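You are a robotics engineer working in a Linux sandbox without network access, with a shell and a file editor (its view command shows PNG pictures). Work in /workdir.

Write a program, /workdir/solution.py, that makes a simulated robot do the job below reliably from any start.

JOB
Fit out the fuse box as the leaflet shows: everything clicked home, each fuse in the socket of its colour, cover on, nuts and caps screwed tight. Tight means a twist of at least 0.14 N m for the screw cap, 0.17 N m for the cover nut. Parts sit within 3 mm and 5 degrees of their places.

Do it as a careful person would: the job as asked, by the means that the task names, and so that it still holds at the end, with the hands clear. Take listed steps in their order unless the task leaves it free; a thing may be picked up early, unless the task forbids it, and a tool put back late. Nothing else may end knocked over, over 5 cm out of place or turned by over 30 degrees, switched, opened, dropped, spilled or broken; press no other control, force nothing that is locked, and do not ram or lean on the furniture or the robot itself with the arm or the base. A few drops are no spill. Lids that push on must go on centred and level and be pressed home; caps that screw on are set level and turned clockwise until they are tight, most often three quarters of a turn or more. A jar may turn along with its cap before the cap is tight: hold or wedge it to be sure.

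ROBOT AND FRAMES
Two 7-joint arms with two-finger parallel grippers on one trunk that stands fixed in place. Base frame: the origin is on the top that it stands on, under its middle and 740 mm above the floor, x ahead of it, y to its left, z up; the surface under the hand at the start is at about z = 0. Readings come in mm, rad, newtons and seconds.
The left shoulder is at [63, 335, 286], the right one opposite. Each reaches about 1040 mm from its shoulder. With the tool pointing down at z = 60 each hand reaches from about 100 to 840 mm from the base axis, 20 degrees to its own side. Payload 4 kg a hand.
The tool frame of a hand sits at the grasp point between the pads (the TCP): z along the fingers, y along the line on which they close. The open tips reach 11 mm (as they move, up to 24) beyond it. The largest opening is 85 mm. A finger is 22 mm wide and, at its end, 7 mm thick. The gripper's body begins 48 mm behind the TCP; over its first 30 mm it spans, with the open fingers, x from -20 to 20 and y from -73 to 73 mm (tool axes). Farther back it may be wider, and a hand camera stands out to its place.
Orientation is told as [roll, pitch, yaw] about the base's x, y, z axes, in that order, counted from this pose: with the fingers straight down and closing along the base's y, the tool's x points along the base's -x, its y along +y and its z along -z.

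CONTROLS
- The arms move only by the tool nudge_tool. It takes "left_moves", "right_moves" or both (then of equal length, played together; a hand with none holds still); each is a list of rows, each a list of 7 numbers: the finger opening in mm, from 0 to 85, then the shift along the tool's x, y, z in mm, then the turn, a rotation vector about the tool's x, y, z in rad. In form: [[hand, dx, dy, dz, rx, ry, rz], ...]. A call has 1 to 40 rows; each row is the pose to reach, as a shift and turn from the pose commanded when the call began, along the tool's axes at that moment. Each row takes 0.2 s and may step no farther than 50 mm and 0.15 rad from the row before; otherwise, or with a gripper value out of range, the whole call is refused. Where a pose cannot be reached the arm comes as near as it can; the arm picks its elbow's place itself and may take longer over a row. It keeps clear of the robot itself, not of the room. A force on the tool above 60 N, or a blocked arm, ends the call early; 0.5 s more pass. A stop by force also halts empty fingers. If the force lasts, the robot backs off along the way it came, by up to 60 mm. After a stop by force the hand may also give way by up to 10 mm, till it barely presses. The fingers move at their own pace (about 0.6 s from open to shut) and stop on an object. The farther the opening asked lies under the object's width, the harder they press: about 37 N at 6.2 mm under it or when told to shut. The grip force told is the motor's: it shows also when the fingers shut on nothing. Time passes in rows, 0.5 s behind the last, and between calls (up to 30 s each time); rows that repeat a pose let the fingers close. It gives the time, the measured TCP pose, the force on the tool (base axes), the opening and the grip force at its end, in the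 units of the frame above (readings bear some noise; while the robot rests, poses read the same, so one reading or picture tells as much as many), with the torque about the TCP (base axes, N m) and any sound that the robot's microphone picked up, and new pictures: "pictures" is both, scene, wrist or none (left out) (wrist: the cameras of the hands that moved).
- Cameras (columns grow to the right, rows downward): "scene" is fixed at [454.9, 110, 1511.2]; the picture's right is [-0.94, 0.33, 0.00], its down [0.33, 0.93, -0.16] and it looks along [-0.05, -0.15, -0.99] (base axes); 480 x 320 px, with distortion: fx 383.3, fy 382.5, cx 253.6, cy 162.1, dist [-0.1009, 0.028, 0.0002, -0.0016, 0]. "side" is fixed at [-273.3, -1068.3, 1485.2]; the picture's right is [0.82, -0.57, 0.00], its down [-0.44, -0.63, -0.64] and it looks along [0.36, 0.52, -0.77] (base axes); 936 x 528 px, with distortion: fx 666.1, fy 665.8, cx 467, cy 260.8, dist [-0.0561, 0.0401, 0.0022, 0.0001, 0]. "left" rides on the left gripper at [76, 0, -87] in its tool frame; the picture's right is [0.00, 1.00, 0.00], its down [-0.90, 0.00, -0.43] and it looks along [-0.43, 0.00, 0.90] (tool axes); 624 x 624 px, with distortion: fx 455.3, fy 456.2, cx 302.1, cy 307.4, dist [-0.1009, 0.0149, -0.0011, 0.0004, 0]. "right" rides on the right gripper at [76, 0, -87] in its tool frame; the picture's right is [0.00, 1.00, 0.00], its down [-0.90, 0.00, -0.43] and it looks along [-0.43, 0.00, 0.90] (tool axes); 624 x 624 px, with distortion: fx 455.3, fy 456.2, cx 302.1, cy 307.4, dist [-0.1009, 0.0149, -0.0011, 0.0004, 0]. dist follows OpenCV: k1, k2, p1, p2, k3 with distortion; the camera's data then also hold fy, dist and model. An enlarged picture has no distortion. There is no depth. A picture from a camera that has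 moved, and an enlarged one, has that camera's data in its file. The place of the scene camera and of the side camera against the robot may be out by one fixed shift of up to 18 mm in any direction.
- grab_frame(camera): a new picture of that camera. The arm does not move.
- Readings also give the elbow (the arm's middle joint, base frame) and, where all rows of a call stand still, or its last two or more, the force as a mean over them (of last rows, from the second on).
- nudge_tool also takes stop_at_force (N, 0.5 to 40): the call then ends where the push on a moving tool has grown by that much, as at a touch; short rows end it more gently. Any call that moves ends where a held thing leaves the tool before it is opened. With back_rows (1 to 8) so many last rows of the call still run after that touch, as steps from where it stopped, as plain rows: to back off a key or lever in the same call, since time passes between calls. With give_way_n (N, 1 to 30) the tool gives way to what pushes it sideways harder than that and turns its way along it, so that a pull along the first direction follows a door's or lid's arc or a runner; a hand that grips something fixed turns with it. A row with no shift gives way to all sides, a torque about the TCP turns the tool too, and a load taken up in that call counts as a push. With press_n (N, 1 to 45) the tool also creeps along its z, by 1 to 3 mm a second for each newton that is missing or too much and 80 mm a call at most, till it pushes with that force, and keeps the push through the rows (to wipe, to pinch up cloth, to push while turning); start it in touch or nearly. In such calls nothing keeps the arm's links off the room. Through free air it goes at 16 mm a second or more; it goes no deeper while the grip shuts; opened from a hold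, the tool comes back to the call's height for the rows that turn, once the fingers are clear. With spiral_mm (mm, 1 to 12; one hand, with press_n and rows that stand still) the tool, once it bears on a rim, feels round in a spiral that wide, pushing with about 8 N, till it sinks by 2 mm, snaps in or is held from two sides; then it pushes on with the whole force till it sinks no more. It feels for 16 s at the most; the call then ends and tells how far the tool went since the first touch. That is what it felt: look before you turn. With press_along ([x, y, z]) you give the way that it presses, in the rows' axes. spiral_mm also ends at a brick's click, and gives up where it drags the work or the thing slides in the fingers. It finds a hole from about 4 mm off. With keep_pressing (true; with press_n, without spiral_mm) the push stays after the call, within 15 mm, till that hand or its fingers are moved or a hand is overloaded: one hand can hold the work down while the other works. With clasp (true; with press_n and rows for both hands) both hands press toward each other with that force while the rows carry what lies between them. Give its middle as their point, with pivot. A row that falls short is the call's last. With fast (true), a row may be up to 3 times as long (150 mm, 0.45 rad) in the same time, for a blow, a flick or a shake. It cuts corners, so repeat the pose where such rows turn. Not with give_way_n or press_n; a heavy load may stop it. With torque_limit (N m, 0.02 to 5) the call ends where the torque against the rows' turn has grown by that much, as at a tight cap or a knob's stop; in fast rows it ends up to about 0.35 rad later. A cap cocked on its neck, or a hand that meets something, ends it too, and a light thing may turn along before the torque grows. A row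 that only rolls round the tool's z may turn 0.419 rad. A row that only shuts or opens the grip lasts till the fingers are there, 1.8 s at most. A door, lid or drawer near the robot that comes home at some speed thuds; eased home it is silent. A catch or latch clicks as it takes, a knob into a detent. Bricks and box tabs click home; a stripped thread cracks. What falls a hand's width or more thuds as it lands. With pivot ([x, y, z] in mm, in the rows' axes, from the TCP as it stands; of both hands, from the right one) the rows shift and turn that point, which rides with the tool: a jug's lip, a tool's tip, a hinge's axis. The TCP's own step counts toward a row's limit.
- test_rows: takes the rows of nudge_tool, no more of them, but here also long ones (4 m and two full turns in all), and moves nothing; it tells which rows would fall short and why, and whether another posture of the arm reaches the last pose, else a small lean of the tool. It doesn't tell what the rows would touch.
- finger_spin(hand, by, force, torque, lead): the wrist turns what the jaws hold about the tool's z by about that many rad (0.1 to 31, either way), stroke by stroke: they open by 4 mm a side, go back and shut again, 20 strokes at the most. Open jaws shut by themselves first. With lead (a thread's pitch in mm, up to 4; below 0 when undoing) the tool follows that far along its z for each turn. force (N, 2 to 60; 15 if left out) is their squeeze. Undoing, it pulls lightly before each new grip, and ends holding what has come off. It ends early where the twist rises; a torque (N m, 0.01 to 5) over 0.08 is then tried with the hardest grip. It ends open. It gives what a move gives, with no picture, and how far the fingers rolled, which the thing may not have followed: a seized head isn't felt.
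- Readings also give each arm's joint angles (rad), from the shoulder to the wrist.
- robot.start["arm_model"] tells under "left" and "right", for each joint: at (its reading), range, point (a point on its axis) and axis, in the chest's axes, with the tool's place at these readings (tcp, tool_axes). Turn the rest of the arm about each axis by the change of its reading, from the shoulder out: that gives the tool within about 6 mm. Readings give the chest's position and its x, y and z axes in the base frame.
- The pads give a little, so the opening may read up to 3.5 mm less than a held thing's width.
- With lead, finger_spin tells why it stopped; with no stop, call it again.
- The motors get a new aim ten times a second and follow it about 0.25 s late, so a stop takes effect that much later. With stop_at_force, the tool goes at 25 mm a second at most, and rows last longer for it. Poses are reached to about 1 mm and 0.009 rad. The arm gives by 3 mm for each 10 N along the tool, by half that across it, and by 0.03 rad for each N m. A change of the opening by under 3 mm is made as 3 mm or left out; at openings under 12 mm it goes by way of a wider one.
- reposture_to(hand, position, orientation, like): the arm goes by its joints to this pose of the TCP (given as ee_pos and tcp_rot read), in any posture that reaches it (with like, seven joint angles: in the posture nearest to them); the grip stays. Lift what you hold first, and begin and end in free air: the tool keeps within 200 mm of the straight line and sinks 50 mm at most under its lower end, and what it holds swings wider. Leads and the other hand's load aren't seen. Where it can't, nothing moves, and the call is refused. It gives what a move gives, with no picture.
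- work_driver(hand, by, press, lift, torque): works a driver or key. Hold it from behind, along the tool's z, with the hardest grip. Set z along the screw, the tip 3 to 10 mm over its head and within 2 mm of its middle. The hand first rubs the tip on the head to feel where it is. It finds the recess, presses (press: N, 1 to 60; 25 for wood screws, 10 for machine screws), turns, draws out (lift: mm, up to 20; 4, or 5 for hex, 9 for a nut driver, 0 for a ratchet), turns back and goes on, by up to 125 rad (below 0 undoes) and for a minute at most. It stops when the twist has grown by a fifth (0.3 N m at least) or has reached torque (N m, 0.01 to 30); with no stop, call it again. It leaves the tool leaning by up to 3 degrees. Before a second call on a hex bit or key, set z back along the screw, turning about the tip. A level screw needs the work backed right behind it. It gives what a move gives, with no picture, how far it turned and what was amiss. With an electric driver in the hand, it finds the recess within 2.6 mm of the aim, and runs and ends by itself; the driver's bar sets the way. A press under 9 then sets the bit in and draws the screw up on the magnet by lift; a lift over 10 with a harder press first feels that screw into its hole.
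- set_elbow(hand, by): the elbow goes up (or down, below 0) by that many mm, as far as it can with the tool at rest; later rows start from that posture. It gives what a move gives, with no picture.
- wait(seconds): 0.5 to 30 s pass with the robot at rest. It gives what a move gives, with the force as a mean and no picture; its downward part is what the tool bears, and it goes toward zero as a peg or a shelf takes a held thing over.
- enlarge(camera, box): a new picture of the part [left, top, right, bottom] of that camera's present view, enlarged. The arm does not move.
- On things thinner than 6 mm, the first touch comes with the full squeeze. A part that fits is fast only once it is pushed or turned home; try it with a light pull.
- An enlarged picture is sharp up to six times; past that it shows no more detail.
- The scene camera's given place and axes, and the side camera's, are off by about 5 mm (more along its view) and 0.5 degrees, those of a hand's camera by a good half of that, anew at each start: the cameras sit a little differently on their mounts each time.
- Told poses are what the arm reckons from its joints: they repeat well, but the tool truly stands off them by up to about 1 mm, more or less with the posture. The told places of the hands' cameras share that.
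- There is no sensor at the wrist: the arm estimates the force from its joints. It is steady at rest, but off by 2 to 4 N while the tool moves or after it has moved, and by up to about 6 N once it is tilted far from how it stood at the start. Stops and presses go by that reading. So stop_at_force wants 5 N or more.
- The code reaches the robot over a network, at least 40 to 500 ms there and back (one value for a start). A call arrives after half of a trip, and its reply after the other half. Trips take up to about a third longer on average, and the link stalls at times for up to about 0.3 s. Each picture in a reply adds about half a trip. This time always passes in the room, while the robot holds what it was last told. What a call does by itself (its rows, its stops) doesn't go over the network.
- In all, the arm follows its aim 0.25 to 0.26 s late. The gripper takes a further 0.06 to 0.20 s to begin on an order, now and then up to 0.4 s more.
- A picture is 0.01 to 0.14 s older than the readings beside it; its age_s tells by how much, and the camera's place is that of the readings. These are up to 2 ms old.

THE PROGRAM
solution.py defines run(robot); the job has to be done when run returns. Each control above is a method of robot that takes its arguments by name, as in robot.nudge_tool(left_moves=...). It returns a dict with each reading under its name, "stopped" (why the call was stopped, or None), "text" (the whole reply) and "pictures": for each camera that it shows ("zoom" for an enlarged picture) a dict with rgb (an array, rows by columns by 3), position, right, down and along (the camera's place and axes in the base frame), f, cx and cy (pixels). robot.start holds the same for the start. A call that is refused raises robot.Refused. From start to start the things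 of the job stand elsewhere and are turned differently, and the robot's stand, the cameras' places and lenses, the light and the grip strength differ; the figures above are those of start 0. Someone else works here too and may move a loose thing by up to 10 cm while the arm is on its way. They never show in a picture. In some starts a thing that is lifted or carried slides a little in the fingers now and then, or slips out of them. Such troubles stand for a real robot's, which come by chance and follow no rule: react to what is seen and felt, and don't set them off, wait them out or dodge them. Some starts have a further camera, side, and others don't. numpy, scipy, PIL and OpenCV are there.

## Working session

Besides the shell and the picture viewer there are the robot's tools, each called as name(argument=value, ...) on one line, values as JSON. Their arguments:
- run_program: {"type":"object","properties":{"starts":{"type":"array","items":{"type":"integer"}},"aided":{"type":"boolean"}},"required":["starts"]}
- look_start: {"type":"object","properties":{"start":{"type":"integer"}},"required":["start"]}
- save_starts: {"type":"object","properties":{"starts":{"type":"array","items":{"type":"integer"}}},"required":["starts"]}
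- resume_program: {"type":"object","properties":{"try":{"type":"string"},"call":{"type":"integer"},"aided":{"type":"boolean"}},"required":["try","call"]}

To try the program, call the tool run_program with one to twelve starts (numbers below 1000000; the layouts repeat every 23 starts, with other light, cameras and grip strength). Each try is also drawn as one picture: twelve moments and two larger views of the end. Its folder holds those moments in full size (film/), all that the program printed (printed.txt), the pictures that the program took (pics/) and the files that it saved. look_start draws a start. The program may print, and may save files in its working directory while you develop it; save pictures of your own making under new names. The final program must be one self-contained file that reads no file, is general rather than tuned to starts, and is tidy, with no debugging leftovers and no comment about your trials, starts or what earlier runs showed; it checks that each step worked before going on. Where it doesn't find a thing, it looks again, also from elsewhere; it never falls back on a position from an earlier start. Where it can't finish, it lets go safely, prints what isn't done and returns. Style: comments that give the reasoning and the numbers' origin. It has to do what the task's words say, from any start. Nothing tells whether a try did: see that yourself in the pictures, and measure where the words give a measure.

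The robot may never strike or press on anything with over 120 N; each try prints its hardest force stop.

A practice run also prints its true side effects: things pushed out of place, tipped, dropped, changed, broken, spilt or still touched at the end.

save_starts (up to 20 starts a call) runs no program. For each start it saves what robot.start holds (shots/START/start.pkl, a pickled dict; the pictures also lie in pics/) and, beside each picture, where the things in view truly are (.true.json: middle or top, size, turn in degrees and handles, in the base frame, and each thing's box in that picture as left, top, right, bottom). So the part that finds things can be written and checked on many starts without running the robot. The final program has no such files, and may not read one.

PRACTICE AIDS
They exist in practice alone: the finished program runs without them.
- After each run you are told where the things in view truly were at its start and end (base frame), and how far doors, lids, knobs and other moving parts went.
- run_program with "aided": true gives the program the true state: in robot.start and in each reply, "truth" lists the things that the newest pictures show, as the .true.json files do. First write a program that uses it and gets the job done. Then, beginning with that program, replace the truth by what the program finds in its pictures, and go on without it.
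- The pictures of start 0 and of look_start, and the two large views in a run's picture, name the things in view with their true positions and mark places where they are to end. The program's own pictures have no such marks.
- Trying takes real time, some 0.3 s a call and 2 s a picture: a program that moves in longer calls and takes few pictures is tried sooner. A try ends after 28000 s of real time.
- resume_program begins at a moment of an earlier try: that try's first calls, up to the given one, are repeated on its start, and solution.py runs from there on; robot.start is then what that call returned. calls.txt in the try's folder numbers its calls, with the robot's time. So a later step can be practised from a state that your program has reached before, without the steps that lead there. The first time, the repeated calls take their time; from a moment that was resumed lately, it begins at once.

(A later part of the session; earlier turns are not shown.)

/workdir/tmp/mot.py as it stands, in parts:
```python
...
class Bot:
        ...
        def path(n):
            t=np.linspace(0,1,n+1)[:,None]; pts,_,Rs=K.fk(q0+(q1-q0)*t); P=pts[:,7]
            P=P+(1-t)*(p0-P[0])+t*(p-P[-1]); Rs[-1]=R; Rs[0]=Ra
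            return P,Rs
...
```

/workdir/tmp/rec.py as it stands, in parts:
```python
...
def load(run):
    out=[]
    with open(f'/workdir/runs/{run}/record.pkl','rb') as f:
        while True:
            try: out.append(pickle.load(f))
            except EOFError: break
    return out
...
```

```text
  10   21.3    box [ 0.  0. -0.] [376.7  65.7  -0.6] support 0.91
  10   21.3    mount [ 1.84  1.49 -0.55] [2.3 1.1 0. ] box [375.   64.1   0. ] -0.0 misfit [ 0.1 -0.   0.3  0.1 -0.1 -0.2 -0.2  0.1 -0.2  0.4 -0.4  0.2 -0.2 -0.2  0.  -0.3 -0.2 -0.2  0.6  0.5 -0.2  0.4  0.2  0. ]
  15   37.9    box [-0. -0. -0.] [376.5  66.5   0.7] support 0.88
  18   46.0    box [ 0. -0. -0.] [376.4  65.9   0.6] support 0.89
  20   49.6    box [ 0. -0. -0.] [376.4  66.2   0.8] support 0.88
  20   49.6    mount [ 1.11 -1.12  0.7 ] [-2.6 -1.8 -0. ] box [376.9  66.2   0. ] -0.0049 misfit [-0.1 -0.   0.   0.1  0.  -0.2 -0.  -0.   0.2  0.2  0.1  0.   0.1 -0.2  0.   0.2  0.2 -0.   0.4 -0.4  0.2 -0.4 -0.3 -0. ]
  20   49.6    found earth-leakage breaker [ 303. -136.   38.] up 1.0 quality 0.52
  20   49.6    found cap [ 386. -128.   17.] up 1.0 quality 0.78
  20   49.6    found yellow fuse [215. -11.  25.] up 1.0 quality 0.88
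  20   49.6    found grommet [267. 244.  13.] up 1.0 quality 0.87
  20   49.6    found nut [162. 146.   6.] up 1.0 quality 0.67
  22   59.3    found cap [ 365. -199.   17.] up 1.0 quality 0.78
  22   59.3    found nut [292. 380.   6.] up 1.0 quality 0.91
  22   59.3    found grommet [103. 217.  13.] up 1.0 quality 0.78
  22   59.3    found red fuse [ 533. -223.   25.] up 1.0 quality 0.71
  24   66.8    found timer [ 367. -320.   18.] up -0.0 quality 0.75
  24   66.8    found main switch [ 184. -257.   18.] up -0.0 quality 0.75
  24   66.8    found earth bar [ 531. -304.    7.] up 0.0 quality 0.86
  24   66.8    found neutral bar [ 428. -427.    7.] up 0.0 quality 0.88
  24   66.8    found cap [ 613. -430.   17.] up 1.0 quality 0.77
  24   66.8    found cap [ 282. -439.   17.] up 1.0 quality 0.69
  24   66.8    found green fuse [ 632. -225.   25.] up 1.0 quality 0.73
  24   66.8    found blue fuse [ 282. -243.   25.] up 1.0 quality 0.78
  26   72.9    found bell transformer [ 102. -135.   18.] up 0.0 quality 0.73
  29   84.4    found cover [462. 405.  35.] up 1.0 quality 0.99
  29   84.4    found grommet [171. 546.  13.] up 1.0 quality 0.76
  29   84.4 STEP grommet real 127
  29   84.4 SURVEY 20 missing [] colours (1, 0, 2, 3) least q 0.52
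Not done: grommet, grommet, grommet, earth bar, neutral bar, main switch, earth-leakage breaker, timer, bell transformer, green fuse, red fuse, blue fuse, yellow fuse, cover, nut, nut, cap, cap, cap, cap
  30   89.8 END real 131

start 4: the program ran to its end; ended at 152 s after 53 calls; force stops 0; side effects: none; picture: runs/017_start4/film.png
truly, at the start (base frame, mm): bottle fuse middle [510.0, -215.0, 25.0], turned 170.0 degrees; bottle fuse middle [340.0, -281.0, 25.0], turned -156.0 degrees; bottle fuse middle [355.0, -93.0, 25.0], turned 7.0 degrees; bottle fuse middle [602.0, -94.0, 25.0], turned 102.0 degrees; fuse box cover middle [420.0, 493.0, 35.0], turned -88.0 degrees; screw cap middle [354.0, 2.0, 17.0], turned -91.0 degrees; screw cap middle [594.0, -143.0, 17.0], turned 76.0 degrees; screw cap middle [102.0, 1.0, 17.0], turned -151.0 degrees; screw cap middle [579.0, -251.0, 17.0], turned -33.0 degrees; main switch middle [325.0, -172.0, 18.0], turned -118.0 degrees; earth-leakage breaker middle [203.0, -11.0, 18.0], turned -113.0 degrees; staircase timer middle [198.0, -265.0, 18.0], turned 20.0 degrees; bell transformer middle [441.0, -336.0, 18.0], turned -19.0 degrees; neutral bar middle [250.0, -103.0, 7.0], turned 173.0 degrees; earth bar middle [92.0, -117.0, 7.0], turned 90.0 degrees; cable grommet middle [62.0, 432.0, 13.0], turned 37.0 degrees
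truly, at the end (base frame, mm): bottle fuse middle [510.0, -215.0, 25.0], turned 170.0 degrees; bottle fuse middle [340.0, -281.0, 25.0], turned -156.0 degrees; bottle fuse middle [355.0, -93.0, 25.0], turned 7.0 degrees; bottle fuse middle [602.0, -94.0, 25.0], turned 102.0 degrees; fuse box cover middle [420.0, 493.0, 35.0], turned -88.0 degrees; screw cap middle [354.0, 2.0, 17.0], turned -91.0 degrees; screw cap middle [594.0, -143.0, 17.0], turned 76.0 degrees; screw cap middle [102.0, 1.0, 17.0], turned -151.0 degrees; screw cap middle [579.0, -251.0, 17.0], turned -33.0 degrees; main switch middle [325.0, -172.0, 18.0], turned -118.0 degrees; earth-leakage breaker middle [203.0, -11.0, 18.0], turned -113.0 degrees; staircase timer middle [198.0, -265.0, 18.0], turned 20.0 degrees; bell transformer middle [441.0, -336.0, 18.0], turned -19.0 degrees; neutral bar middle [250.0, -103.0, 7.0], turned 173.0 degrees; earth bar middle [92.0, -117.0, 7.0], turned 90.0 degrees; cable grommet middle [62.0, 432.0, 13.0], turned 37.0 degrees
  0.  ] [372.3 165.1  -1.9] support 0.85
  14   31.1    box [0. 0. 0.] [374.9 166.6  -1.9] support 0.86
  17   39.5    box [-0. -0.  0.] [375.  162.6  -2. ] support 0.85
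  17   39.5    mount [-0.21  1.18 -1.9 ] [-0.7  5.1  0. ] box [374.4 164.6   0. ] 0.0001 misfit [-0.  -0.1  0.   0.   0.1 -0.  -0.   0.  -0.1 -0.4 -0.4 -0.   0.  -0.5  0.1 -0.  -0.4 -0.1 -0.1  0.4 -0.6 -0.1  0.9  0. ]
  22   56.6    box [ 0. -0.  0.] [374.6 161.3  -1.7] support 0.90
  25   65.1    box [0. 0. 0.] [375.6 162.   -1.5] support 0.90
  27   70.6    box [ 0. -0.  0.] [375.1 161.6  -1.6] support 0.90
  27   70.6    mount [-0.79 -1.09 -1.58] [-1.7  0.7  0. ] box [374.8 162.2   0. ] 0.0019 misfit [ 0.2 -0.2 -0.3  0.1  0.1  0.2 -0.3  0.1 -0.   0.1 -0.5 -0.1 -0.6  0.   0.2 -0.1  0.1 -0.1 -0.3 -0.4 -0.5 -0.3  0.1  0. ]
  27   70.6    found cap [353.   2.  17.] up 1.0 quality 0.75
  27   70.6    found nut [201. 101.   6.] up 1.0 quality 0.66
  29   87.4    found main switch [ 324. -175.   18.] up 0.0 quality 0.90
  29   87.4    found earth-leakage breaker [202. -13.  18.] up -0.0 quality 0.82
  29   87.4    found neutral bar [ 248. -105.    7.] up 0.0 quality 0.94
  29   87.4    found grommet [ 61. 430.  13.] up 1.0 quality 0.86
  29   87.4    found grommet [159. 406.  13.] up 1.0 quality 0.86
  29   87.4    found green fuse [ 509. -217.   25.] up 1.0 quality 0.86
  29   87.4    found blue fuse [354. -95.  25.] up 1.0 quality 0.70
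  29   87.4    found grommet [ 212. -246.   13.] up 0.0 quality 0.60
  31   97.2    found timer [ 197. -267.   18.] up 0.0 quality 0.93
  31   97.2    found bell transformer [ 440. -338.   18.] up -0.0 quality 0.67
  31   97.2    found earth bar [  92. -118.    7.] up -0.0 quality 0.97
  31   97.2    found cap [ 593. -145.   17.] up 1.0 quality 0.77
  31   97.2    found cap [ 578. -253.   17.] up 1.0 quality 0.76
  31   97.2    found cap [101.  -1.  17.] up 1.0 quality 0.79
  31   97.2    found yellow fuse [604. -96.  25.] up -1.0 quality 0.89
  34  110.0    found cover [420. 493.  35.] up 1.0 quality 0.97
  34  110.0    found nut [151. 546.   6.] up 1.0 quality 0.85
  52  146.8    found red fuse [ 340. -283.   25.] up 1.0 quality 0.98
  52  146.8 STEP grommet real 203
  52  146.8 SURVEY 20 missing [] colours (1, 0, 2, 3) least q 0.60
Not done: grommet, grommet, grommet, earth bar, neutral bar, main switch, earth-leakage breaker, timer, bell transformer, green fuse, red fuse, blue fuse, yellow fuse, cover, nut, nut, cap, cap, cap, cap
  53  151.6 END real 207

start 5: the program ran to its end; ended at 29 s after 21 calls; force stops 0; side effects: none; picture: runs/017_start5/film.png
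truly, at the start (base frame, mm): bottle fuse middle [506.0, 133.0, 25.0], turned 121.0 degrees; bottle fuse middle [288.0, -222.0, 25.0], turned -26.0 degrees; bottle fuse middle [246.0, 83.0, 25.0], turned 23.0 degrees; bottle fuse middle [710.0, -58.0, 25.0], turned -109.0 degrees; fuse box cover middle [424.0, 510.0, 35.0], turned -93.0 degrees; screw cap middle [516.0, 186.0, 17.0], turned 84.0 degrees; screw cap middle [705.0, -193.0, 17.0], turned 142.0 degrees; screw cap middle [375.0, -304.0, 17.0], turned 153.0 degrees; screw cap middle [590.0, -244.0, 17.0], turned 68.0 degrees; main switch middle [507.0, -339.0, 18.0], turned 77.0 degrees; earth-leakage breaker middle [133.0, 198.0, 18.0], turned 111.0 degrees; staircase timer middle [366.0, -177.0, 18.0], turned -89.0 degrees; bell transformer middle [278.0, -92.0, 18.0], turned -83.0 degrees; neutral bar middle [120.0, -75.0, 7.0], turned -171.0 degrees; earth bar middle [189.0, 1.0, 7.0], turned 39.0 degrees; cable grommet middle [153.0, 465.0, 13.0], turned 27.0 degrees
truly, at the end (base frame, mm): bottle fuse middle [506.0, 133.0, 25.0], turned 121.0 degrees; bottle fuse middle [288.0, -222.0, 25.0], turned -26.0 degrees; bottle fuse middle [246.0, 83.0, 25.0], turned 23.0 degrees; bottle fuse middle [710.0, -58.0, 25.0], turned -109.0 degrees; fuse box cover middle [424.0, 510.0, 35.0], turned -93.0 degrees; screw cap middle [516.0, 186.0, 17.0], turned 84.0 degrees; screw cap middle [705.0, -193.0, 17.0], turned 142.0 degrees; screw cap middle [375.0, -304.0, 17.0], turned 153.0 degrees; screw cap middle [590.0, -244.0, 17.0], turned 68.0 degrees; main switch middle [507.0, -339.0, 18.0], turned 77.0 degrees; earth-leakage breaker middle [133.0, 198.0, 18.0], turned 111.0 degrees; staircase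 timer middle [366.0, -177.0, 18.0], turned -89.0 degrees; bell transformer middle [278.0, -92.0, 18.0], turned -83.0 degrees; neutral bar middle [120.0, -75.0, 7.0], turned -171.0 degrees; earth bar middle [189.0, 1.0, 7.0], turned 39.0 degrees; cable grommet middle [153.0, 465.0, 13.0], turned 27.0 degrees
   5   11.2    refused: it found no way there; nothing moved
   7   12.9    refused: it found no way there; nothing moved
   9   14.6    refused: it found no way there; nothing moved
  11   16.6    refused: it found no way there; nothing moved
  15   22.4    refused: it found no way there; nothing moved
  17   24.0    refused: it found no way there; nothing moved
  19   26.3    refused: it found no way there; nothing moved
  21   28.8    refused: it found no way there; nothing moved
Not done: the left arm refuses the way
  21   28.8 END real 31

start 6: the program ran to its end; ended at 26 s after 16 calls; force stops 0; side effects: none; picture: runs/017_start6/film.png
truly, at the start (base frame, mm): bottle fuse middle [365.0, -49.0, 25.0], turned -55.0 degrees; bottle fuse middle [389.0, -175.0, 25.0], turned 7.0 degrees; bottle fuse middle [439.0, -292.0, 25.0], turned 63.0 degrees; bottle fuse middle [201.0, -166.0, 25.0], turned -65.0 degrees; fuse box cover middle [531.0, 555.0, 35.0], turned -30.0 degrees; screw cap middle [320.0, -288.0, 17.0], turned 103.0 degrees; screw cap middle [300.0, -43.0, 17.0], turned 136.0 degrees; screw cap middle [521.0, -116.0, 17.0], turned 20.0 degrees; screw cap middle [699.0, -159.0, 17.0], turned -10.0 degrees; main switch middle [164.0, -65.0, 18.0], turned 51.0 degrees; earth-leakage breaker middle [150.0, 76.0, 18.0], turned -170.0 degrees; staircase timer middle [117.0, -202.0, 18.0], turned -35.0 degrees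; bell transformer middle [299.0, -158.0, 18.0], turned -118.0 degrees; neutral bar middle [523.0, -354.0, 7.0], turned -132.0 degrees; earth bar middle [155.0, 194.0, 7.0], turned 92.0 degrees; cable grommet middle [252.0, 387.0, 13.0], turned -15.0 degrees
truly, at the end (base frame, mm): bottle fuse middle [365.0, -49.0, 25.0], turned -55.0 degrees; bottle fuse middle [389.0, -175.0, 25.0], turned 7.0 degrees; bottle fuse middle [439.0, -292.0, 25.0], turned 63.0 degrees; bottle fuse middle [201.0, -166.0, 25.0], turned -65.0 degrees; fuse box cover middle [531.0, 555.0, 35.0], turned -30.0 degrees; screw cap middle [320.0, -288.0, 17.0], turned 103.0 degrees; screw cap middle [300.0, -43.0, 17.0], turned 136.0 degrees; screw cap middle [521.0, -116.0, 17.0], turned 20.0 degrees; screw cap middle [699.0, -159.0, 17.0], turned -10.0 degrees; main switch middle [164.0, -65.0, 18.0], turned 51.0 degrees; earth-leakage breaker middle [150.0, 76.0, 18.0], turned -170.0 degrees; staircase timer middle [117.0, -202.0, 18.0], turned -35.0 degrees; bell transformer middle [299.0, -158.0, 18.0], turned -118.0 degrees; neutral bar middle [523.0, -354.0, 7.0], turned -132.0 degrees; earth bar middle [155.0, 194.0, 7.0], turned 92.0 degrees; cable grommet middle [252.0, 387.0, 13.0], turned -15.0 degrees
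   4    9.0    refused: it found no way there; nothing moved
  10   20.3    refused: it found no way there; nothing moved
  12   22.1    refused: it found no way there; nothing moved
  14   23.7    refused: it found no way there; nothing moved
  16   25.7    refused: it found no way there; nothing moved
Not done: the left arm refuses the way
  16   25.7 END real 29

start 7: the program ran to its end; ended at 96 s after 30 calls; force stops 0; side effects: none; picture: runs/017_start7/film.png
truly, at the start (base frame, mm): bottle fuse middle [512.0, -320.0, 25.0], turned -3.0 degrees; bottle fuse middle [205.0, -30.0, 25.0], turned 138.0 degrees; bottle fuse middle [392.0, -357.0, 25.0], turned -31.0 degrees; bottle fuse middle [164.0, -236.0, 25.0], turned -158.0 degrees; fuse box cover middle [428.0, 284.0, 35.0], turned -88.0 degrees; screw cap middle [491.0, -205.0, 17.0], turned -149.0 degrees; screw cap middle [464.0, -533.0, 17.0], turned 140.0 degrees; screw cap middle [536.0, -378.0, 17.0], turned -2.0 degrees; screw cap middle [580.0, -311.0, 17.0], turned -84.0 degrees; main switch middle [295.0, -376.0, 18.0], turned -70.0 degrees; earth-leakage breaker middle [290.0, -226.0, 38.0], turned -81.0 degrees; staircase timer middle [166.0, -456.0, 18.0], turned 51.0 degrees; bell transformer middle [367.0, -519.0, 18.0], turned 106.0 degrees; neutral bar middle [311.0, -283.0, 7.0], turned -84.0 degrees; earth bar middle [159.0, -170.0, 7.0], turned 70.0 degrees; cable grommet middle [218.0, 138.0, 13.0], turned -81.0 degrees
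truly, at the end (base frame, mm): bottle fuse middle [512.0, -320.0, 25.0], turned -3.0 degrees; bottle fuse middle [205.0, -30.0, 25.0], turned 138.0 degrees; bottle fuse middle [392.0, -357.0, 25.0], turned -31.0 degrees; bottle fuse middle [164.0, -236.0, 25.0], turned -158.0 degrees; fuse box cover middle [428.0, 284.0, 35.0], turned -88.0 degrees; screw cap middle [491.0, -205.0, 17.0], turned -149.0 degrees; screw cap middle [464.0, -533.0, 17.0], turned 140.0 degrees; screw cap middle [536.0, -378.0, 17.0], turned -2.0 degrees; screw cap middle [580.0, -311.0, 17.0], turned -84.0 degrees; main switch middle [295.0, -376.0, 18.0], turned -70.0 degrees; earth-leakage breaker middle [290.0, -226.0, 38.0], turned -81.0 degrees; staircase timer middle [166.0, -456.0, 18.0], turned 51.0 degrees; bell transformer middle [367.0, -519.0, 18.0], turned 106.0 degrees; neutral bar middle [311.0, -283.0, 7.0], turned -84.0 degrees; earth bar middle [159.0, -170.0, 7.0], turned 70.0 degrees; cable grommet middle [218.0, 138.0, 13.0], turned -81.0 degrees
rt 0.91
   9   20.5    box [ 0. -0. -0.] [375.7 -33.8  -1.1] support 0.91
  12   26.7    box [ 0.  0. -0.] [373.2 -34.2  -1.2] support 0.91
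  12   26.7    mount [ 0.45  0.93 -1.21] [-1.7 -0.   0. ] box [374.4 -35.1   0. ] -0.0007 misfit [ 0.1 -0.4 -0.3 -0.4  0.5  0.2  0.3 -0.1 -0.  -0.2 -0.1 -0.2  0.1  0.  -0.  -0.2 -0.   0.2  0.1  0.3 -0.4 -0.3 -0.   0. ]
  16   41.9    box [-0.    0.01  0.  ] [373.6 -36.1   0. ] support 0.91
  19   52.1    box [-0.01 -0.01  0.  ] [377.8 -38.5   0.1] support 0.92
  22   63.8    box [ 0.01 -0.    0.  ] [377.2 -32.9   0.5] support 0.93
  22   63.8    mount [-0.26  0.18  0.21] [-7.1  4.5  0.1] box [375.8 -36.2   0. ] 0.0024 misfit [ 0.3  1.3 -0.4  1.5 -0.8 -0.2 -1.8 -0.5  0.6 -0.4 -0.3 -0.1 -0.7 -1.3 -0.1 -0.9  0.6  0.2 -0.1  0.1  0.1 -1.2  0.7  0. ]
  22   63.8    found cap [ 489. -206.   17.] up 1.0 quality 0.71
  22   63.8    found red fuse [204. -29.  25.] up 1.0 quality 0.95
  22   63.8    found grommet [116.  21.  13.] up 1.0 quality 0.81
  22   63.8    found earth-leakage breaker [ 289. -227.   38.] up 1.0 quality 0.56
  22   63.8    found neutral bar [ 310. -284.    7.] up 0.0 quality 0.65
  24   80.3    found cover [428. 285.  35.] up 1.0 quality 0.89
  24   80.3    found earth bar [ 158. -169.    7.] up -0.0 quality 0.86
  24   80.3    found nut [150. 309.   6.] up 1.0 quality 0.92
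  24   80.3    found nut [263. 428.   6.] up 1.0 quality 0.88
  24   80.3    found yellow fuse [ 163. -234.   25.] up 1.0 quality 0.82
  24   80.3    found grommet [218. 139.  13.] up 1.0 quality 0.86
  24   80.3    found grommet [227. 243.  13.] up 1.0 quality 0.86
  26   85.5    found main switch [ 297. -375.   18.] up -0.0 quality 0.95
  26   85.5    found bell transformer [ 368. -518.   18.] up 0.0 quality 0.72
  26   85.5    found cap [ 465. -533.   17.] up 1.0 quality 0.80
  26   85.5    found cap [ 582. -311.   17.] up 1.0 quality 0.74
  26   85.5    found cap [ 538. -378.   17.] up 1.0 quality 0.73
  26   85.5    found blue fuse [ 393. -356.   25.] up 1.0 quality 0.99
  26   85.5    found green fuse [ 514. -320.   25.] up 1.0 quality 0.93
  28   89.1    found timer [ 166. -455.   18.] up -0.0 quality 0.93
  28   89.1 STEP grommet real 122
  28   89.1 SURVEY 20 missing [] colours (1, 0, 2, 3) least q 0.56
Not done: grommet, grommet, grommet, earth bar, neutral bar, main switch, earth-leakage breaker, timer, bell transformer, green fuse, red fuse, blue fuse, yellow fuse, cover, nut, nut, cap, cap, cap, cap
  30   95.5 END real 128

start 8: the program ran to its end; ended at 30 s after 17 calls; force stops 0; side effects: none; picture: runs/017_start8/film.png
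truly, at the start (base frame, mm): bottle fuse middle [509.0, -267.0, 25.0], turned 104.0 degrees; bottle fuse middle [246.0, -79.0, 25.0], turned 79.0 degrees; bottle fuse middle [297.0, -359.0, 25.0], turned 81.0 degrees; bottle fuse middle [540.0, -423.0, 25.0], turned 119.0 degrees; fuse box cover middle [444.0, 398.0, 35.0], turned 100.0 degrees; screw cap middle [632.0, -265.0, 17.0], turned -47.0 degrees; screw cap middle [363.0, -366.0, 17.0], turned 143.0 degrees; screw cap middle [566.0, -235.0, 17.0], turned 132.0 degrees; screw cap middle [530.0, -167.0, 17.0], turned -169.0 degrees; main switch middle [412.0, -469.0, 18.0], turned 69.0 degrees; earth-leakage breaker middle [334.0, -181.0, 38.0], turned -96.0 degrees; staircase timer middle [207.0, -416.0, 18.0], turned -79.0 degrees; bell transformer middle [362.0, -255.0, 34.0], turned -106.0 degrees; neutral bar middle [115.0, -61.0, 7.0], turned 91.0 degrees; earth bar middle [155.0, -166.0, 7.0], turned -63.0 degrees; cable grommet middle [252.0, 412.0, 13.0], turned -141.0 degrees
truly, at the end (base frame, mm): bottle fuse middle [509.0, -267.0, 25.0], turned 104.0 degrees; bottle fuse middle [246.0, -79.0, 25.0], turned 79.0 degrees; bottle fuse middle [297.0, -359.0, 25.0], turned 81.0 degrees; bottle fuse middle [540.0, -423.0, 25.0], turned 119.0 degrees; fuse box cover middle [444.0, 398.0, 35.0], turned 100.0 degrees; screw cap middle [632.0, -265.0, 17.0], turned -47.0 degrees; screw cap middle [363.0, -366.0, 17.0], turned 143.0 degrees; screw cap middle [566.0, -235.0, 17.0], turned 132.0 degrees; screw cap middle [530.0, -167.0, 17.0], turned -169.0 degrees; main switch middle [412.0, -469.0, 18.0], turned 69.0 degrees; earth-leakage breaker middle [334.0, -181.0, 38.0], turned -96.0 degrees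; staircase timer middle [207.0, -416.0, 18.0], turned -79.0 degrees; bell transformer middle [362.0, -255.0, 34.0], turned -106.0 degrees; neutral bar middle [115.0, -61.0, 7.0], turned 91.0 degrees; earth bar middle [155.0, -166.0, 7.0], turned -63.0 degrees; cable grommet middle [252.0, 412.0, 13.0], turned -141.0 degrees
   6   11.5    box [-0. -0. -0.] [377.7  14.7   1.4] support 0.89
   9   21.1    box [ 0.  0. -0.] [371.5  15.6   1.7] support 0.92
  11   24.3    refused: it found no way there; nothing moved
  13   26.1    refused: it found no way there; nothing moved
  15   27.7    refused: it found no way there; nothing moved
  17   29.2    refused: it found no way there; nothing moved
Not done: the left arm refuses the way
  17   29.2 END real 38

start 9: the program ran to its end; ended at 88 s after 38 calls; force stops 0; side effects: none; picture: runs/017_start9/film.png
truly, at the start (base frame, mm): bottle fuse middle [183.0, -173.0, 25.0], turned -180.0 degrees; bottle fuse middle [165.0, -296.0, 25.0], turned -102.0 degrees; bottle fuse middle [132.0, -385.0, 25.0], turned 113.0 degrees; bottle fuse middle [604.0, -421.0, 25.0], turned 166.0 degrees; fuse box cover middle [383.0, 277.0, 35.0], turned -11.0 degrees; screw cap middle [364.0, -493.0, 17.0], turned 92.0 degrees; screw cap middle [668.0, -478.0, 17.0], turned 132.0 degrees; screw cap middle [362.0, -313.0, 17.0], turned 25.0 degrees; screw cap middle [203.0, -478.0, 17.0], turned 47.0 degrees; main switch middle [653.0, -614.0, 18.0], turned 104.0 degrees; earth-leakage breaker middle [257.0, -388.0, 18.0], turned -11.0 degrees; staircase timer middle [491.0, -629.0, 18.0], turned 42.0 degrees; bell transformer middle [234.0, -664.0, 18.0], turned -13.0 degrees; neutral bar middle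 [383.0, -597.0, 7.0], turned 79.0 degrees; earth bar middle [365.0, -420.0, 7.0], turned -142.0 degrees; cable grommet middle [253.0, 107.0, 13.0], turned 6.0 degrees
truly, at the end (base frame, mm): bottle fuse middle [183.0, -173.0, 25.0], turned -180.0 degrees; bottle fuse middle [165.0, -296.0, 25.0], turned -102.0 degrees; bottle fuse middle [132.0, -385.0, 25.0], turned 113.0 degrees; bottle fuse middle [604.0, -421.0, 25.0], turned 166.0 degrees; fuse box cover middle [383.0, 277.0, 35.0], turned -11.0 degrees; screw cap middle [364.0, -493.0, 17.0], turned 92.0 degrees; screw cap middle [668.0, -478.0, 17.0], turned 132.0 degrees; screw cap middle [362.0, -313.0, 17.0], turned 25.0 degrees; screw cap middle [203.0, -478.0, 17.0], turned 47.0 degrees; main switch middle [653.0, -614.0, 18.0], turned 104.0 degrees; earth-leakage breaker middle [257.0, -388.0, 18.0], turned -11.0 degrees; staircase timer middle [491.0, -629.0, 18.0], turned 42.0 degrees; bell transformer middle [234.0, -664.0, 18.0], turned -13.0 degrees; neutral bar middle [383.0, -597.0, 7.0], turned 79.0 degrees; earth bar middle [365.0, -420.0, 7.0], turned -142.0 degrees; cable grommet middle [253.0, 107.0, 13.0], turned 6.0 degrees
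1    box [-0. -0. -0.] [ 375.8 -137.5    1.5] support 0.88
  10   18.4    box [-0. -0.  0.] [ 376.9 -136.1    1.4] support 0.87
  10   18.4    mount [0.94 0.78 1.35] [-1.4  0.5  0. ] box [ 375.4 -135.7    0. ] 0.0003 misfit [-0.2  0.  -0.3  0.4  0.1  0.3 -0.2 -0.1  0.   0.1 -0.2  0.2  0.2 -0.  -0.2 -0.3 -0.4 -0.   0.3  0.3  0.4 -0.2  0.1  0. ]
  14   28.6    box [0.   0.   0.01] [ 374.1 -130.7    7.6] support 0.84
  16   32.3    box [-0.    0.    0.01] [ 371.8 -132.6    7.9] support 0.85
  18   36.9    box [-0.    0.    0.01] [ 371.5 -133.9    7.7] support 0.86
  18   36.9    mount [ 1.04 -2.2   7.65] [1.2 0.3 0. ] box [ 374.4 -133.7    0. ] 0.0066 misfit [-0.2  0.1 -0.1  0.2  0.1  0.4 -0.  -0.2  0.1  0.2 -0.3 -0.   0.  -0.2  0.  -0.4  0.   0.   0.3 -0.7  2.6  0.2  0.   0. ]
  18   36.9    found cap [ 363. -314.   17.] up 1.0 quality 0.66
  18   36.9    found nut [167. -31.   6.] up 1.0 quality 0.76
  18   36.9    found grommet [ 233. -190.   13.] up 1.0 quality 0.73
  18   36.9    found green fuse [ 184. -173.   25.] up 1.0 quality 0.80
  18   36.9    found nut [510.  49.   6.] up 1.0 quality 0.66
  20   44.7    found cover [382. 279.  35.] up 1.0 quality 0.94
  20   44.7    found grommet [ 85. 178.  13.] up 1.0 quality 0.79
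  20   44.7    found grommet [252. 108.  13.] up 1.0 quality 0.56
  22   52.3    found earth-leakage breaker [ 258. -387.   18.] up 0.0 quality 0.87
  22   52.3    found bell transformer [ 236. -663.   18.] up -0.0 quality 0.83
  22   52.3    found earth bar [ 365. -418.    7.] up -0.0 quality 0.85
  22   52.3    found neutral bar [ 383. -595.    7.] up 0.0 quality 0.80
  22   52.3    found cap [ 204. -477.   17.] up 1.0 quality 0.71
  22   52.3    found cap [ 365. -491.   17.] up 1.0 quality 0.68
  22   52.3    found blue fuse [ 132. -384.   25.] up 1.0 quality 0.70
  24   57.9    found main switch [ 653. -611.   18.] up -0.0 quality 0.77
  24   57.9    found timer [ 492. -627.   18.] up -0.0 quality 0.76
  24   57.9    found cap [ 668. -476.   17.] up 1.0 quality 0.73
  24   57.9    found yellow fuse [ 603. -418.   25.] up 1.0 quality 0.81
  36   81.9    found red fuse [ 166. -295.   25.] up 1.0 quality 0.80
  36   81.9 STEP grommet real 123
  36   81.9 SURVEY 20 missing [] colours (1, 0, 2, 3) least q 0.56
Not done: grommet, grommet, grommet, earth bar, neutral bar, main switch, earth-leakage breaker, timer, bell transformer, green fuse, red fuse, blue fuse, yellow fuse, cover, nut, nut, cap, cap, cap, cap
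  38   87.4 END real 128

start 10: the program ran to its end; ended at 26 s after 16 calls; force stops 0; side effects: none; picture: runs/017_start10/film.png
truly, at the start (base frame, mm): bottle fuse middle [426.0, -308.0, 25.0], turned -23.0 degrees; bottle fuse middle [475.0, -273.0, 25.0], turned 51.0 degrees; bottle fuse middle [76.0, 48.0, 25.0], turned 14.0 degrees; bottle fuse middle [210.0, -374.0, 25.0], turned -153.0 degrees; fuse box cover middle [385.0, 532.0, 35.0], turned 74.0 degrees; screw cap middle [399.0, -51.0, 17.0], turned 111.0 degrees; screw cap middle [310.0, -289.0, 17.0], turned 168.0 degrees; screw cap middle [576.0, -119.0, 17.0], turned -68.0 degrees; screw cap middle [525.0, -266.0, 17.0], turned -84.0 degrees; main switch middle [209.0, -230.0, 18.0], turned 177.0 degrees; earth-leakage breaker middle [9.0, -136.0, 18.0], turned 102.0 degrees; staircase timer middle [328.0, -141.0, 18.0], turned 162.0 degrees; bell transformer middle [248.0, -89.0, 18.0], turned -151.0 degrees; neutral bar middle [509.0, -370.0, 7.0], turned 160.0 degrees; earth bar middle [58.0, 113.0, 7.0], turned 130.0 degrees; cable grommet middle [187.0, 423.0, 13.0], turned 167.0 degrees
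truly, at the end (base frame, mm): bottle fuse middle [426.0, -308.0, 25.0], turned -23.0 degrees; bottle fuse middle [475.0, -273.0, 25.0], turned 51.0 degrees; bottle fuse middle [76.0, 48.0, 25.0], turned 14.0 degrees; bottle fuse middle [210.0, -374.0, 25.0], turned -153.0 degrees; fuse box cover middle [385.0, 532.0, 35.0], turned 74.0 degrees; screw cap middle [399.0, -51.0, 17.0], turned 111.0 degrees; screw cap middle [310.0, -289.0, 17.0], turned 168.0 degrees; screw cap middle [576.0, -119.0, 17.0], turned -68.0 degrees; screw cap middle [525.0, -266.0, 17.0], turned -84.0 degrees; main switch middle [209.0, -230.0, 18.0], turned 177.0 degrees; earth-leakage breaker middle [9.0, -136.0, 18.0], turned 102.0 degrees; staircase timer middle [328.0, -141.0, 18.0], turned 162.0 degrees; bell transformer middle [248.0, -89.0, 18.0], turned -151.0 degrees; neutral bar middle [509.0, -370.0, 7.0], turned 160.0 degrees; earth bar middle [58.0, 113.0, 7.0], turned 130.0 degrees; cable grommet middle [187.0, 423.0, 13.0], turned 167.0 degrees
   6   12.0    box [-0. -0. -0.] [326.3 113.7  -1.9] support 0.90
   8   16.5    box [-0. -0. -0.] [326.6 115.4  -1.8] support 0.91
  10   19.5    refused: it found no way there; nothing moved
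  12   21.9    refused: it found no way there; nothing moved
  14   23.9    refused: it found no way there; nothing moved
  16   25.8    refused: it found no way there; nothing moved
Not done: the left arm refuses the way
  16   25.8 END real 37

start 11: the program ran to its end; ended at 3 s after 2 calls; force stops 0; side effects: none; picture: runs/017_start11/film.png
truly, at the start (base frame, mm): bottle fuse middle [473.0, -294.0, 25.0], turned 5.0 degrees; bottle fuse middle [537.0, -505.0, 25.0], turned -170.0 degrees; bottle fuse middle [653.0, -515.0, 25.0], turned 175.0 degrees; bottle fuse middle [476.0, -143.0, 25.0], turned -114.0 degrees; fuse box cover middle [371.0, 140.0, 35.0], turned -83.0 degrees; screw cap middle [600.0, -436.0, 17.0], turned 142.0 degrees; screw cap middle [596.0, -591.0, 17.0], turned -129.0 degrees; screw cap middle [160.0, -256.0, 17.0], turned -130.0 degrees; screw cap middle [460.0, -687.0, 17.0], turned 148.0 degrees; main switch middle [306.0, -670.0, 18.0], turned -120.0 degrees; earth-leakage breaker middle [59.0, -448.0, 18.0], turned -90.0 degrees; staircase timer middle [109.0, -629.0, 18.0], turned 1.0 degrees; bell transformer middle [294.0, -545.0, 18.0], turned 129.0 degrees; neutral bar middle [268.0, -434.0, 7.0], turned 174.0 degrees; earth bar middle [186.0, -360.0, 7.0], turned 36.0 degrees; cable grommet middle [202.0, 187.0, 13.0], turned -142.0 degrees
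truly, at the end (base frame, mm): bottle fuse middle [473.0, -294.0, 25.0], turned 5.0 degrees; bottle fuse middle [537.0, -505.0, 25.0], turned -170.0 degrees; bottle fuse middle [653.0, -515.0, 25.0], turned 175.0 degrees; bottle fuse middle [476.0, -143.0, 25.0], turned -114.0 degrees; fuse box cover middle [371.0, 140.0, 35.0], turned -83.0 degrees; screw cap middle [600.0, -436.0, 17.0], turned 142.0 degrees; screw cap middle [596.0, -591.0, 17.0], turned -129.0 degrees; screw cap middle [160.0, -256.0, 17.0], turned -130.0 degrees; screw cap middle [460.0, -687.0, 17.0], turned 148.0 degrees; main switch middle [306.0, -670.0, 18.0], turned -120.0 degrees; earth-leakage breaker middle [59.0, -448.0, 18.0], turned -90.0 degrees; staircase timer middle [109.0, -629.0, 18.0], turned 1.0 degrees; bell transformer middle [294.0, -545.0, 18.0], turned 129.0 degrees; neutral bar middle [268.0, -434.0, 7.0], turned 174.0 degrees; earth bar middle [186.0, -360.0, 7.0], turned 36.0 degrees; cable grommet middle [202.0, 187.0, 13.0], turned -142.0 degrees
Not done: the left hand fell short of its aim (None)
   2    3.4 END real 4
```

```bash
cd /workdir; python - <<'E'
import sys; sys.path.insert(0,'tmp')
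from rec import *
np.set_printoptions(precision=2,suppress=True,linewidth=200)
for run in ('017_start5','017_start6','017_start8','017_start10'):
    rec=load(run); print(run); last=rec[0][2]
    for i,(n,k,r) in enumerate(rec):
        if n=='reposture_to':
            h=k['hand']; o='right' if h=='left' else 'left'
            print(i,h,'REF' if isinstance(r,str) else 'ok ',np.round(last[h+'_ee_pos']),'->',np.round(k['position']),np.round(k['orientation'],2),'q',np.array(last[h+'_joint angles']),'->',np.array(k['like']), '' if isinstance(r,str) else 'err %.2f'%np.abs(np.array(r[h+'_joint angles'])-k['like']).max())
        if not isinstance(r,str) and 'left_ee_pos' in r: last=r
    print('   other', last['right_ee_pos'], last['right_elbow'])
E
python tmp/rec.py 017_start11 1 3; python - <<'E'
import sys; sys.path.insert(0,'/workdir/tmp')
from rec import *
rec=load('017_start11'); print(rec[0][2]['text'][:900]); print(rec[2][2]['text'][:600])
E
```

```text
017_start5
3 left ok  [429. 453. 440.] -> [271. -48. 853.] [ 1.07  0.28 -2.66] q [ 0.01  0.19  0.44  1.24 -0.08  1.73 -2.73] -> [ 1.46  0.1   0.36  0.29  0.13  1.67 -1.35] err 0.19
4 left ok  [270. -48. 852.] -> [  33. -164.  748.] [ 0.88 -0.04 -3.03] q [ 1.36  0.09  0.17  0.3   0.21  1.66 -1.36] -> [ 1.73  0.14 -0.03  0.56  0.2   1.58 -1.79] err 0.03
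5 left REF [  33. -164.  748.] -> [ 283. -119.  419.] [ 0.    0.44 -2.62] q [ 1.71  0.14 -0.05  0.55  0.22  1.58 -1.8 ] -> [ 1.36  0.54  0.    0.87  0.44  1.85 -1.79] 
6 left ok  [  33. -164.  748.] -> [  28. -180.  836.] [ 1.17 -0.08 -3.07] q [ 1.71  0.14 -0.05  0.55  0.22  1.58 -1.8 ] -> [ 1.71  0.1  -0.05  0.55  0.22  1.34 -1.8 ] err 0.02
7 left REF [  28. -180.  836.] -> [ 283. -119.  419.] [ 0.    0.44 -2.62] q [ 1.7   0.1  -0.07  0.54  0.23  1.34 -1.8 ] -> [ 1.36  0.54  0.    0.87  0.44  1.85 -1.79] 
8 left ok  [  28. -180.  836.] -> [  82. -230.  735.] [ 0.93 -0.07 -3.11] q [ 1.7   0.1  -0.07  0.54  0.23  1.34 -1.8 ] -> [ 1.42  0.22 -0.1   0.56 -0.04  1.43 -1.59] err 0.03
9 left REF [  82. -229.  735.] -> [ 283. -119.  419.] [ 0.    0.44 -2.62] q [ 1.44  0.22 -0.07  0.57 -0.06  1.43 -1.59] -> [ 1.36  0.54  0.    0.87  0.44  1.85 -1.79] 
10 left ok  [  82. -229.  735.] -> [ -82. -225.  652.] [ 0.73 -0.58 -3.12] q [ 1.44  0.22 -0.07  0.57 -0.06  1.43 -1.59] -> [ 1.53  0.16 -0.12  0.93 -0.35  1.22 -1.92] err 0.07
11 left REF [ -82. -225.  652.] -> [ 283. -119.  419.] [ 0.    0.44 -2.62] q [ 1.49  0.17 -0.19  0.93 -0.33  1.22 -1.93] -> [ 1.36  0.54  0.    0.87  0.44  1.85 -1.79] 
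12 left ok  [ -82. -225.  652.] -> [198.  29. 419.] [ 0.    0.44 -2.62] q [ 1.49  0.17 -0.19  0.93 -0.33  1.22 -1.93] -> [ 1.51  0.13  0.    1.46  0.4   1.75 -1.99] err 0.07
14 left ok  [198.  29. 419.] -> [261. 102. 211.] [-0.05  0.51 -2.21] q [ 1.44  0.13 -0.07  1.46  0.41  1.75 -2.  ] -> [ 1.33  0.33  0.11  1.94  0.38  1.23 -2.35] err 0.01
15 left REF [261. 102. 211.] -> [360. 138. 229.] [ 0.    0.44 -2.09] q [ 1.32  0.33  0.1   1.94  0.39  1.23 -2.35] -> [ 0.92  0.31  0.    1.87  0.44  1.18 -2.18] 
16 left ok  [261. 102. 211.] -> [248.  68. 228.] [ 0.13  0.23 -1.87] q [ 1.32  0.33  0.1   1.94  0.39  1.23 -2.35] -> [ 1.21  0.19  0.04  1.96  0.27  1.1  -2.57] err 0.01
17 left REF [249.  68. 227.] -> [360. 138. 229.] [ 0.    0.44 -2.09] q [ 1.2   0.19  0.03  1.97  0.28  1.09 -2.58] -> [ 0.92  0.31  0.    1.87  0.44  1.18 -2.18] 
18 left ok  [249.  68. 227.] -> [283. 102. 243.] [-0.03  0.5  -2.56] q [ 1.2   0.19  0.03  1.97  0.28  1.09 -2.58] -> [ 1.18  0.19 -0.08  2.    0.53  1.18 -2.11] err 0.04
19 left REF [283. 103. 243.] -> [360. 138. 229.] [ 0.    0.44 -2.09] q [ 1.21  0.19 -0.05  2.01  0.53  1.18 -2.1 ] -> [ 0.92  0.31  0.    1.87  0.44  1.18 -2.18] 
20 left ok  [283. 103. 243.] -> [ 118. -136.  223.] [ 0.17  0.25 -3.12] q [ 1.21  0.19 -0.05  2.01  0.53  1.18 -2.1 ] -> [ 1.48  0.36 -0.19  1.76  0.42  0.91 -1.88] err 0.01
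21 left REF [ 118. -136.  223.] -> [360. 138. 229.] [ 0.    0.44 -2.09] q [ 1.48  0.36 -0.18  1.76  0.42  0.91 -1.88] -> [ 0.92  0.31  0.    1.87  0.44  1.18 -2.18] 
   other [375.4, 14.0, 440.2] [175.1, -216.2, 674.0]
017_start6
3 left ok  [498. 476. 440.] -> [271. -48. 852.] [ 1.07  0.28 -2.66] q [ 0.04  0.41  0.67  0.98 -0.26  1.83 -2.62] -> [ 1.46  0.1   0.36  0.29  0.13  1.67 -1.35] err 0.06
4 left REF [270. -48. 852.] -> [ 283. -119.  419.] [ 0.    0.45 -2.62] q [ 1.43  0.1   0.3   0.3   0.15  1.67 -1.35] -> [ 1.36  0.54  0.    0.87  0.44  1.85 -1.79] 
5 left ok  [270. -48. 852.] -> [  43. -179.  897.] [ 1.35 -0.06  3.07] q [ 1.43  0.1   0.3   0.3   0.15  1.67 -1.35] -> [ 1.44  0.08 -0.12  0.53 -0.1   1.19 -1.56] err 0.01
6 left ok  [  43. -178.  898.] -> [ -39. -160.  385.] [ 0.24 -0.01  3.05] q [ 1.45  0.07 -0.11  0.53 -0.09  1.19 -1.57] -> [ 1.77  0.27 -0.01  1.31  0.03  1.32 -1.69] err 0.04
7 left ok  [ -39. -160.  384.] -> [198.  29. 419.] [ 0.    0.45 -2.62] q [ 1.75  0.27 -0.05  1.32  0.04  1.31 -1.7 ] -> [ 1.51  0.13  0.    1.46  0.4   1.75 -2.  ] err 0.01
9 left ok  [199.  29. 419.] -> [211. 195. 401.] [-0.02 -0.06 -1.78] q [ 1.52  0.13  0.02  1.46  0.4   1.74 -1.99] -> [ 1.34 -0.34  0.44  1.8   0.08  1.63 -2.28] err 0.11
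10 left REF [210. 195. 401.] -> [357. 136. 229.] [ 0.    0.45 -2.09] q [ 1.23 -0.32  0.38  1.8   0.05  1.62 -2.23] -> [ 0.93  0.31  0.    1.87  0.44  1.19 -2.19] 
11 left ok  [210. 195. 401.] -> [252. 176. 367.] [ 0.04  0.1  -1.8 ] q [ 1.23 -0.32  0.38  1.8   0.05  1.62 -2.23] -> [ 1.16 -0.16  0.29  1.81  0.15  1.52 -2.22] err 0.07
12 left REF [252. 176. 367.] -> [357. 136. 229.] [ 0.    0.45 -2.09] q [ 1.23 -0.17  0.34  1.81  0.16  1.52 -2.24] -> [ 0.93  0.31  0.    1.87  0.44  1.19 -2.19] 
13 left ok  [252. 176. 367.] -> [282. 163. 339.] [ 0.07  0.22 -1.84] q [ 1.23 -0.17  0.34  1.81  0.16  1.52 -2.24] -> [ 1.15 -0.05  0.26  1.83  0.23  1.44 -2.22] err 0.07
14 left REF [282. 164. 339.] -> [357. 136. 229.] [ 0.    0.45 -2.09] q [ 1.22 -0.05  0.33  1.83  0.23  1.44 -2.22] -> [ 0.93  0.31  0.    1.87  0.44  1.19 -2.19] 
15 left ok  [282. 164. 339.] -> [283. 125. 339.] [ 0.14 -0.03 -1.58] q [ 1.22 -0.05  0.33  1.83  0.23  1.44 -2.22] -> [ 1.12 -0.12  0.26  1.87  0.12  1.27 -2.44] err 0.02
16 left REF [282. 126. 339.] -> [357. 136. 229.] [ 0.    0.45 -2.09] q [ 1.1  -0.12  0.24  1.87  0.12  1.27 -2.44] -> [ 0.93  0.31  0.    1.87  0.44  1.19 -2.19] 
   other [374.9, -20.3, 439.8] [165.0, -246.0, 683.9]
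017_start8
3 left ok  [429. 165. 440.] -> [252.  61. 419.] [-0.    0.45  0.52] q [-0.11  0.31 -0.8   1.16  0.22  1.76  2.52] -> [ 1.22  0.14  0.77  1.48 -0.48  1.8   2.12] err 0.10
5 left ok  [253.  61. 419.] -> [406.  31. 229.] [-0.    0.45  0.52] q [ 1.14  0.13  0.67  1.48 -0.46  1.79  2.1 ] -> [ 0.46  0.58  0.    1.42 -0.37  1.41  2.26] err 0.05
7 left ok  [406.  31. 228.] -> [524. -78. 197.] [-0.2   0.75  2.42] q [ 0.43  0.58 -0.04  1.42 -0.35  1.41  2.24] -> [ 1.07  0.52  0.29  1.91 -1.71 -0.16  1.54] err 0.03
8 left ok  [524. -77. 197.] -> [351.  -2. 229.] [-0.    0.45 -2.62] q [ 1.06  0.52  0.27  1.91 -1.68 -0.17  1.52] -> [ 1.15  0.41  0.    1.71 -2.65 -1.13  1.22] err 0.03
10 left ok  [351.  -2. 228.] -> [444. 407. 232.] [-0.04  0.77 -1.38] q [ 1.13  0.41 -0.03  1.72 -2.63 -1.13  1.2 ] -> [ 0.44  0.53  0.21  1.72 -2.57 -1.35  0.87] err 0.01
11 left REF [444. 407. 232.] -> [395. -13. 229.] [-0.    0.45 -1.05] q [ 0.42  0.53  0.2   1.72 -2.56 -1.35  0.87] -> [ 0.67  0.85 -0.45  0.98 -2.8  -1.82  0.01] 
12 left ok  [444. 407. 232.] -> [474. 299. 223.] [ 0.08  0.69 -1.25] q [ 0.42  0.53  0.2   1.72 -2.56 -1.35  0.87] -> [ 0.48  0.61  0.04  1.54 -2.62 -1.47  0.65] err 0.04
13 left REF [475. 298. 223.] -> [395. -13. 229.] [-0.    0.45 -1.05] q [ 0.47  0.61  0.    1.54 -2.61 -1.48  0.64] -> [ 0.67  0.85 -0.45  0.98 -2.8  -1.82  0.01] 
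14 left ok  [475. 298. 223.] -> [476. 213. 218.] [ 0.12  0.61 -1.18] q [ 0.47  0.61  0.    1.54 -2.61 -1.48  0.64] -> [ 0.52  0.67 -0.11  1.4  -2.66 -1.56  0.48] err 0.01
15 left REF [477. 213. 218.] -> [395. -13. 229.] [-0.    0.45 -1.05] q [ 0.51  0.67 -0.12  1.39 -2.65 -1.57  0.48] -> [ 0.67  0.85 -0.45  0.98 -2.8  -1.82  0.01] 
16 left ok  [477. 213. 218.] -> [467. 151. 216.] [ 0.12  0.56 -1.15] q [ 0.51  0.67 -0.12  1.39 -2.65 -1.57  0.48] -> [ 0.55  0.72 -0.2   1.29 -2.69 -1.64  0.36] err 0.03
17 left REF [467. 151. 216.] -> [395. -13. 229.] [-0.    0.45 -1.05] q [ 0.53  0.72 -0.24  1.29 -2.66 -1.65  0.34] -> [ 0.67  0.85 -0.45  0.98 -2.8  -1.82  0.01] 
   other [433.5, -152.2, 440.1] [188.1, -338.1, 687.0]
017_start10
3 left ok  [480. 255. 440.] -> [253.  60. 419.] [0.   0.45 0.52] q [-0.26  0.36 -0.72  1.08  0.24  1.78  2.77] -> [ 1.21  0.14  0.76  1.47 -0.48  1.8   2.12] err 0.11
5 left ok  [253.  60. 419.] -> [342. 140. 229.] [0.   0.45 1.05] q [ 1.13  0.14  0.65  1.47 -0.46  1.8   2.1 ] -> [ 0.21  0.25  0.    1.96 -0.47  1.13  2.13] err 0.01
7 left ok  [342. 140. 229.] -> [310. 140. 229.] [0.   0.45 2.09] q [ 0.2   0.25 -0.01  1.96 -0.47  1.13  2.13] -> [ 0.38 -0.12  0.    2.36 -0.49  0.6   1.04] err 0.06
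9 left ok  [310. 140. 229.] -> [500.  38. 327.] [0.42 0.83 3.06] q [ 0.32 -0.12 -0.05  2.36 -0.51  0.6   1.06] -> [ 0.32  0.09 -0.24  2.13 -1.06  0.04  0.75] err 0.03
10 left REF [500.  38. 327.] -> [342.  85. 229.] [ 0.    0.45 -1.05] q [ 0.36  0.09 -0.21  2.13 -1.05  0.04  0.75] -> [ 0.34  0.69 -0.82  1.46 -2.7  -1.66 -0.16] 
11 left ok  [500.  38. 327.] -> [584.  40. 351.] [ 0.85  0.64 -2.36] q [ 0.36  0.09 -0.21  2.13 -1.05  0.04  0.75] -> [ 0.35  0.24 -0.36  1.96 -1.46 -0.39  0.52] err 0.04
12 left REF [584.  40. 351.] -> [342.  85. 229.] [ 0.    0.45 -1.05] q [ 0.38  0.23 -0.33  1.96 -1.47 -0.37  0.52] -> [ 0.34  0.69 -0.82  1.46 -2.7  -1.66 -0.16] 
13 left ok  [584.  40. 351.] -> [598.  66. 322.] [ 0.84  0.38 -1.92] q [ 0.38  0.23 -0.33  1.96 -1.47 -0.37  0.52] -> [ 0.37  0.35 -0.45  1.84 -1.78 -0.7   0.35] err 0.01
14 left REF [598.  66. 322.] -> [342.  85. 229.] [ 0.    0.45 -1.05] q [ 0.38  0.35 -0.44  1.83 -1.79 -0.69  0.36] -> [ 0.34  0.69 -0.82  1.46 -2.7  -1.66 -0.16] 
15 left ok  [598.  66. 322.] -> [571.  83. 281.] [ 0.7   0.23 -1.64] q [ 0.38  0.35 -0.44  1.83 -1.79 -0.69  0.36] -> [ 0.37  0.43 -0.53  1.74 -2.02 -0.93  0.23] err 0.01
16 left REF [572.  83. 281.] -> [342.  85. 229.] [ 0.    0.45 -1.05] q [ 0.37  0.43 -0.53  1.74 -2.01 -0.93  0.22] -> [ 0.34  0.69 -0.82  1.46 -2.7  -1.66 -0.16] 
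   other [451.8, -87.0, 439.9] [215.9, -279.9, 673.9]
1 nudge right {'right_moves': '4 rows last [85.0, -0.29, -0.0, -145.8, -0.0, -0.0, -0.0]'} 
      t 1.9 pos [457.0, -558.8, 440.4] rot [-0.001, -0.004, -0.002] F [0.1, -1.5, 0.8] open 85.1 0.0 | None None
2 nudge left {'left_moves': '3 rows last [85.0, 0.0, 0.26, -128.2, 0.0, -0.0, -0.0]'} 
      t 3.4 pos [451.3, -82.5, 428.6] rot [-0.005, -0.006, -0.002] F [0.7, -1.2, 0.6] open 85.1 0.1 | None None
time_s: 0.0
left_ee_pos: [452.2, -83.6, 311.8]
left_tcp_rot: [0.002, 0.0, -0.002]
left_force: [0.0, 0.0, 0.0]
left_wrist_torque: [0.0, 0.0, 0.0]
left_opening: 85.1
left_finger_force: 0.0
left_joint angles: [0.838, 0.653, 0.063, 0.915, -0.037, 1.578, 2.354]
left_elbow: [235.1, 143.9, 620.0]
right_ee_pos: [457.1, -559.9, 294.2]
right_tcp_rot: [0.0, -0.002, -0.002]
right_force: [0.0, 0.0, 0.0]
right_wrist_torque: [0.0, 0.0, 0.0]
right_opening: 85.1
right_finger_force: 0.0
right_joint angles: [-0.157, 0.396, 0.555, 1.452, -0.209, 1.353, -2.421]
right_elbow: [222.0, -361.9, 673.0]
chest position: [-0.0, -0.2, 285.9]
chest axes: [[1.0, -0.0002, 0.0], [0.0002, 1.0, 0.0], [0.0, 0.0, 1.0]]
time_s: 3.4
left_ee_pos: [451.3, -82.5, 428.6]
left_tcp_rot: [-0.005, -0.006, -0.002]
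left_force: [0.7, -1.2, 0.6]
left_wrist_torque: [0.09, 0.07, 0.01]
left_opening: 85.1
left_finger_force: 0.1
left_joint angles: [0.819, 0.75, 0.049, 0.34, -0.037, 2.044, 2.342]
left_elbow: [259.9, 123.9, 593.1]
left hand out of reach, approached as far as the arm can: row 3 (row 3: joint 6 at its end (1 is at the shoulder); short by 12.0 mm and 0.0 rad)
right_ee_pos: [457.0, -559.0, 440.0]
right_tcp_rot: [-0.001, -0.002, -0.002]
right_force: [0.1, -1.7, 0.8]
right_wrist_torque: [0.26, -0.05, 0.0]
right_openin
```

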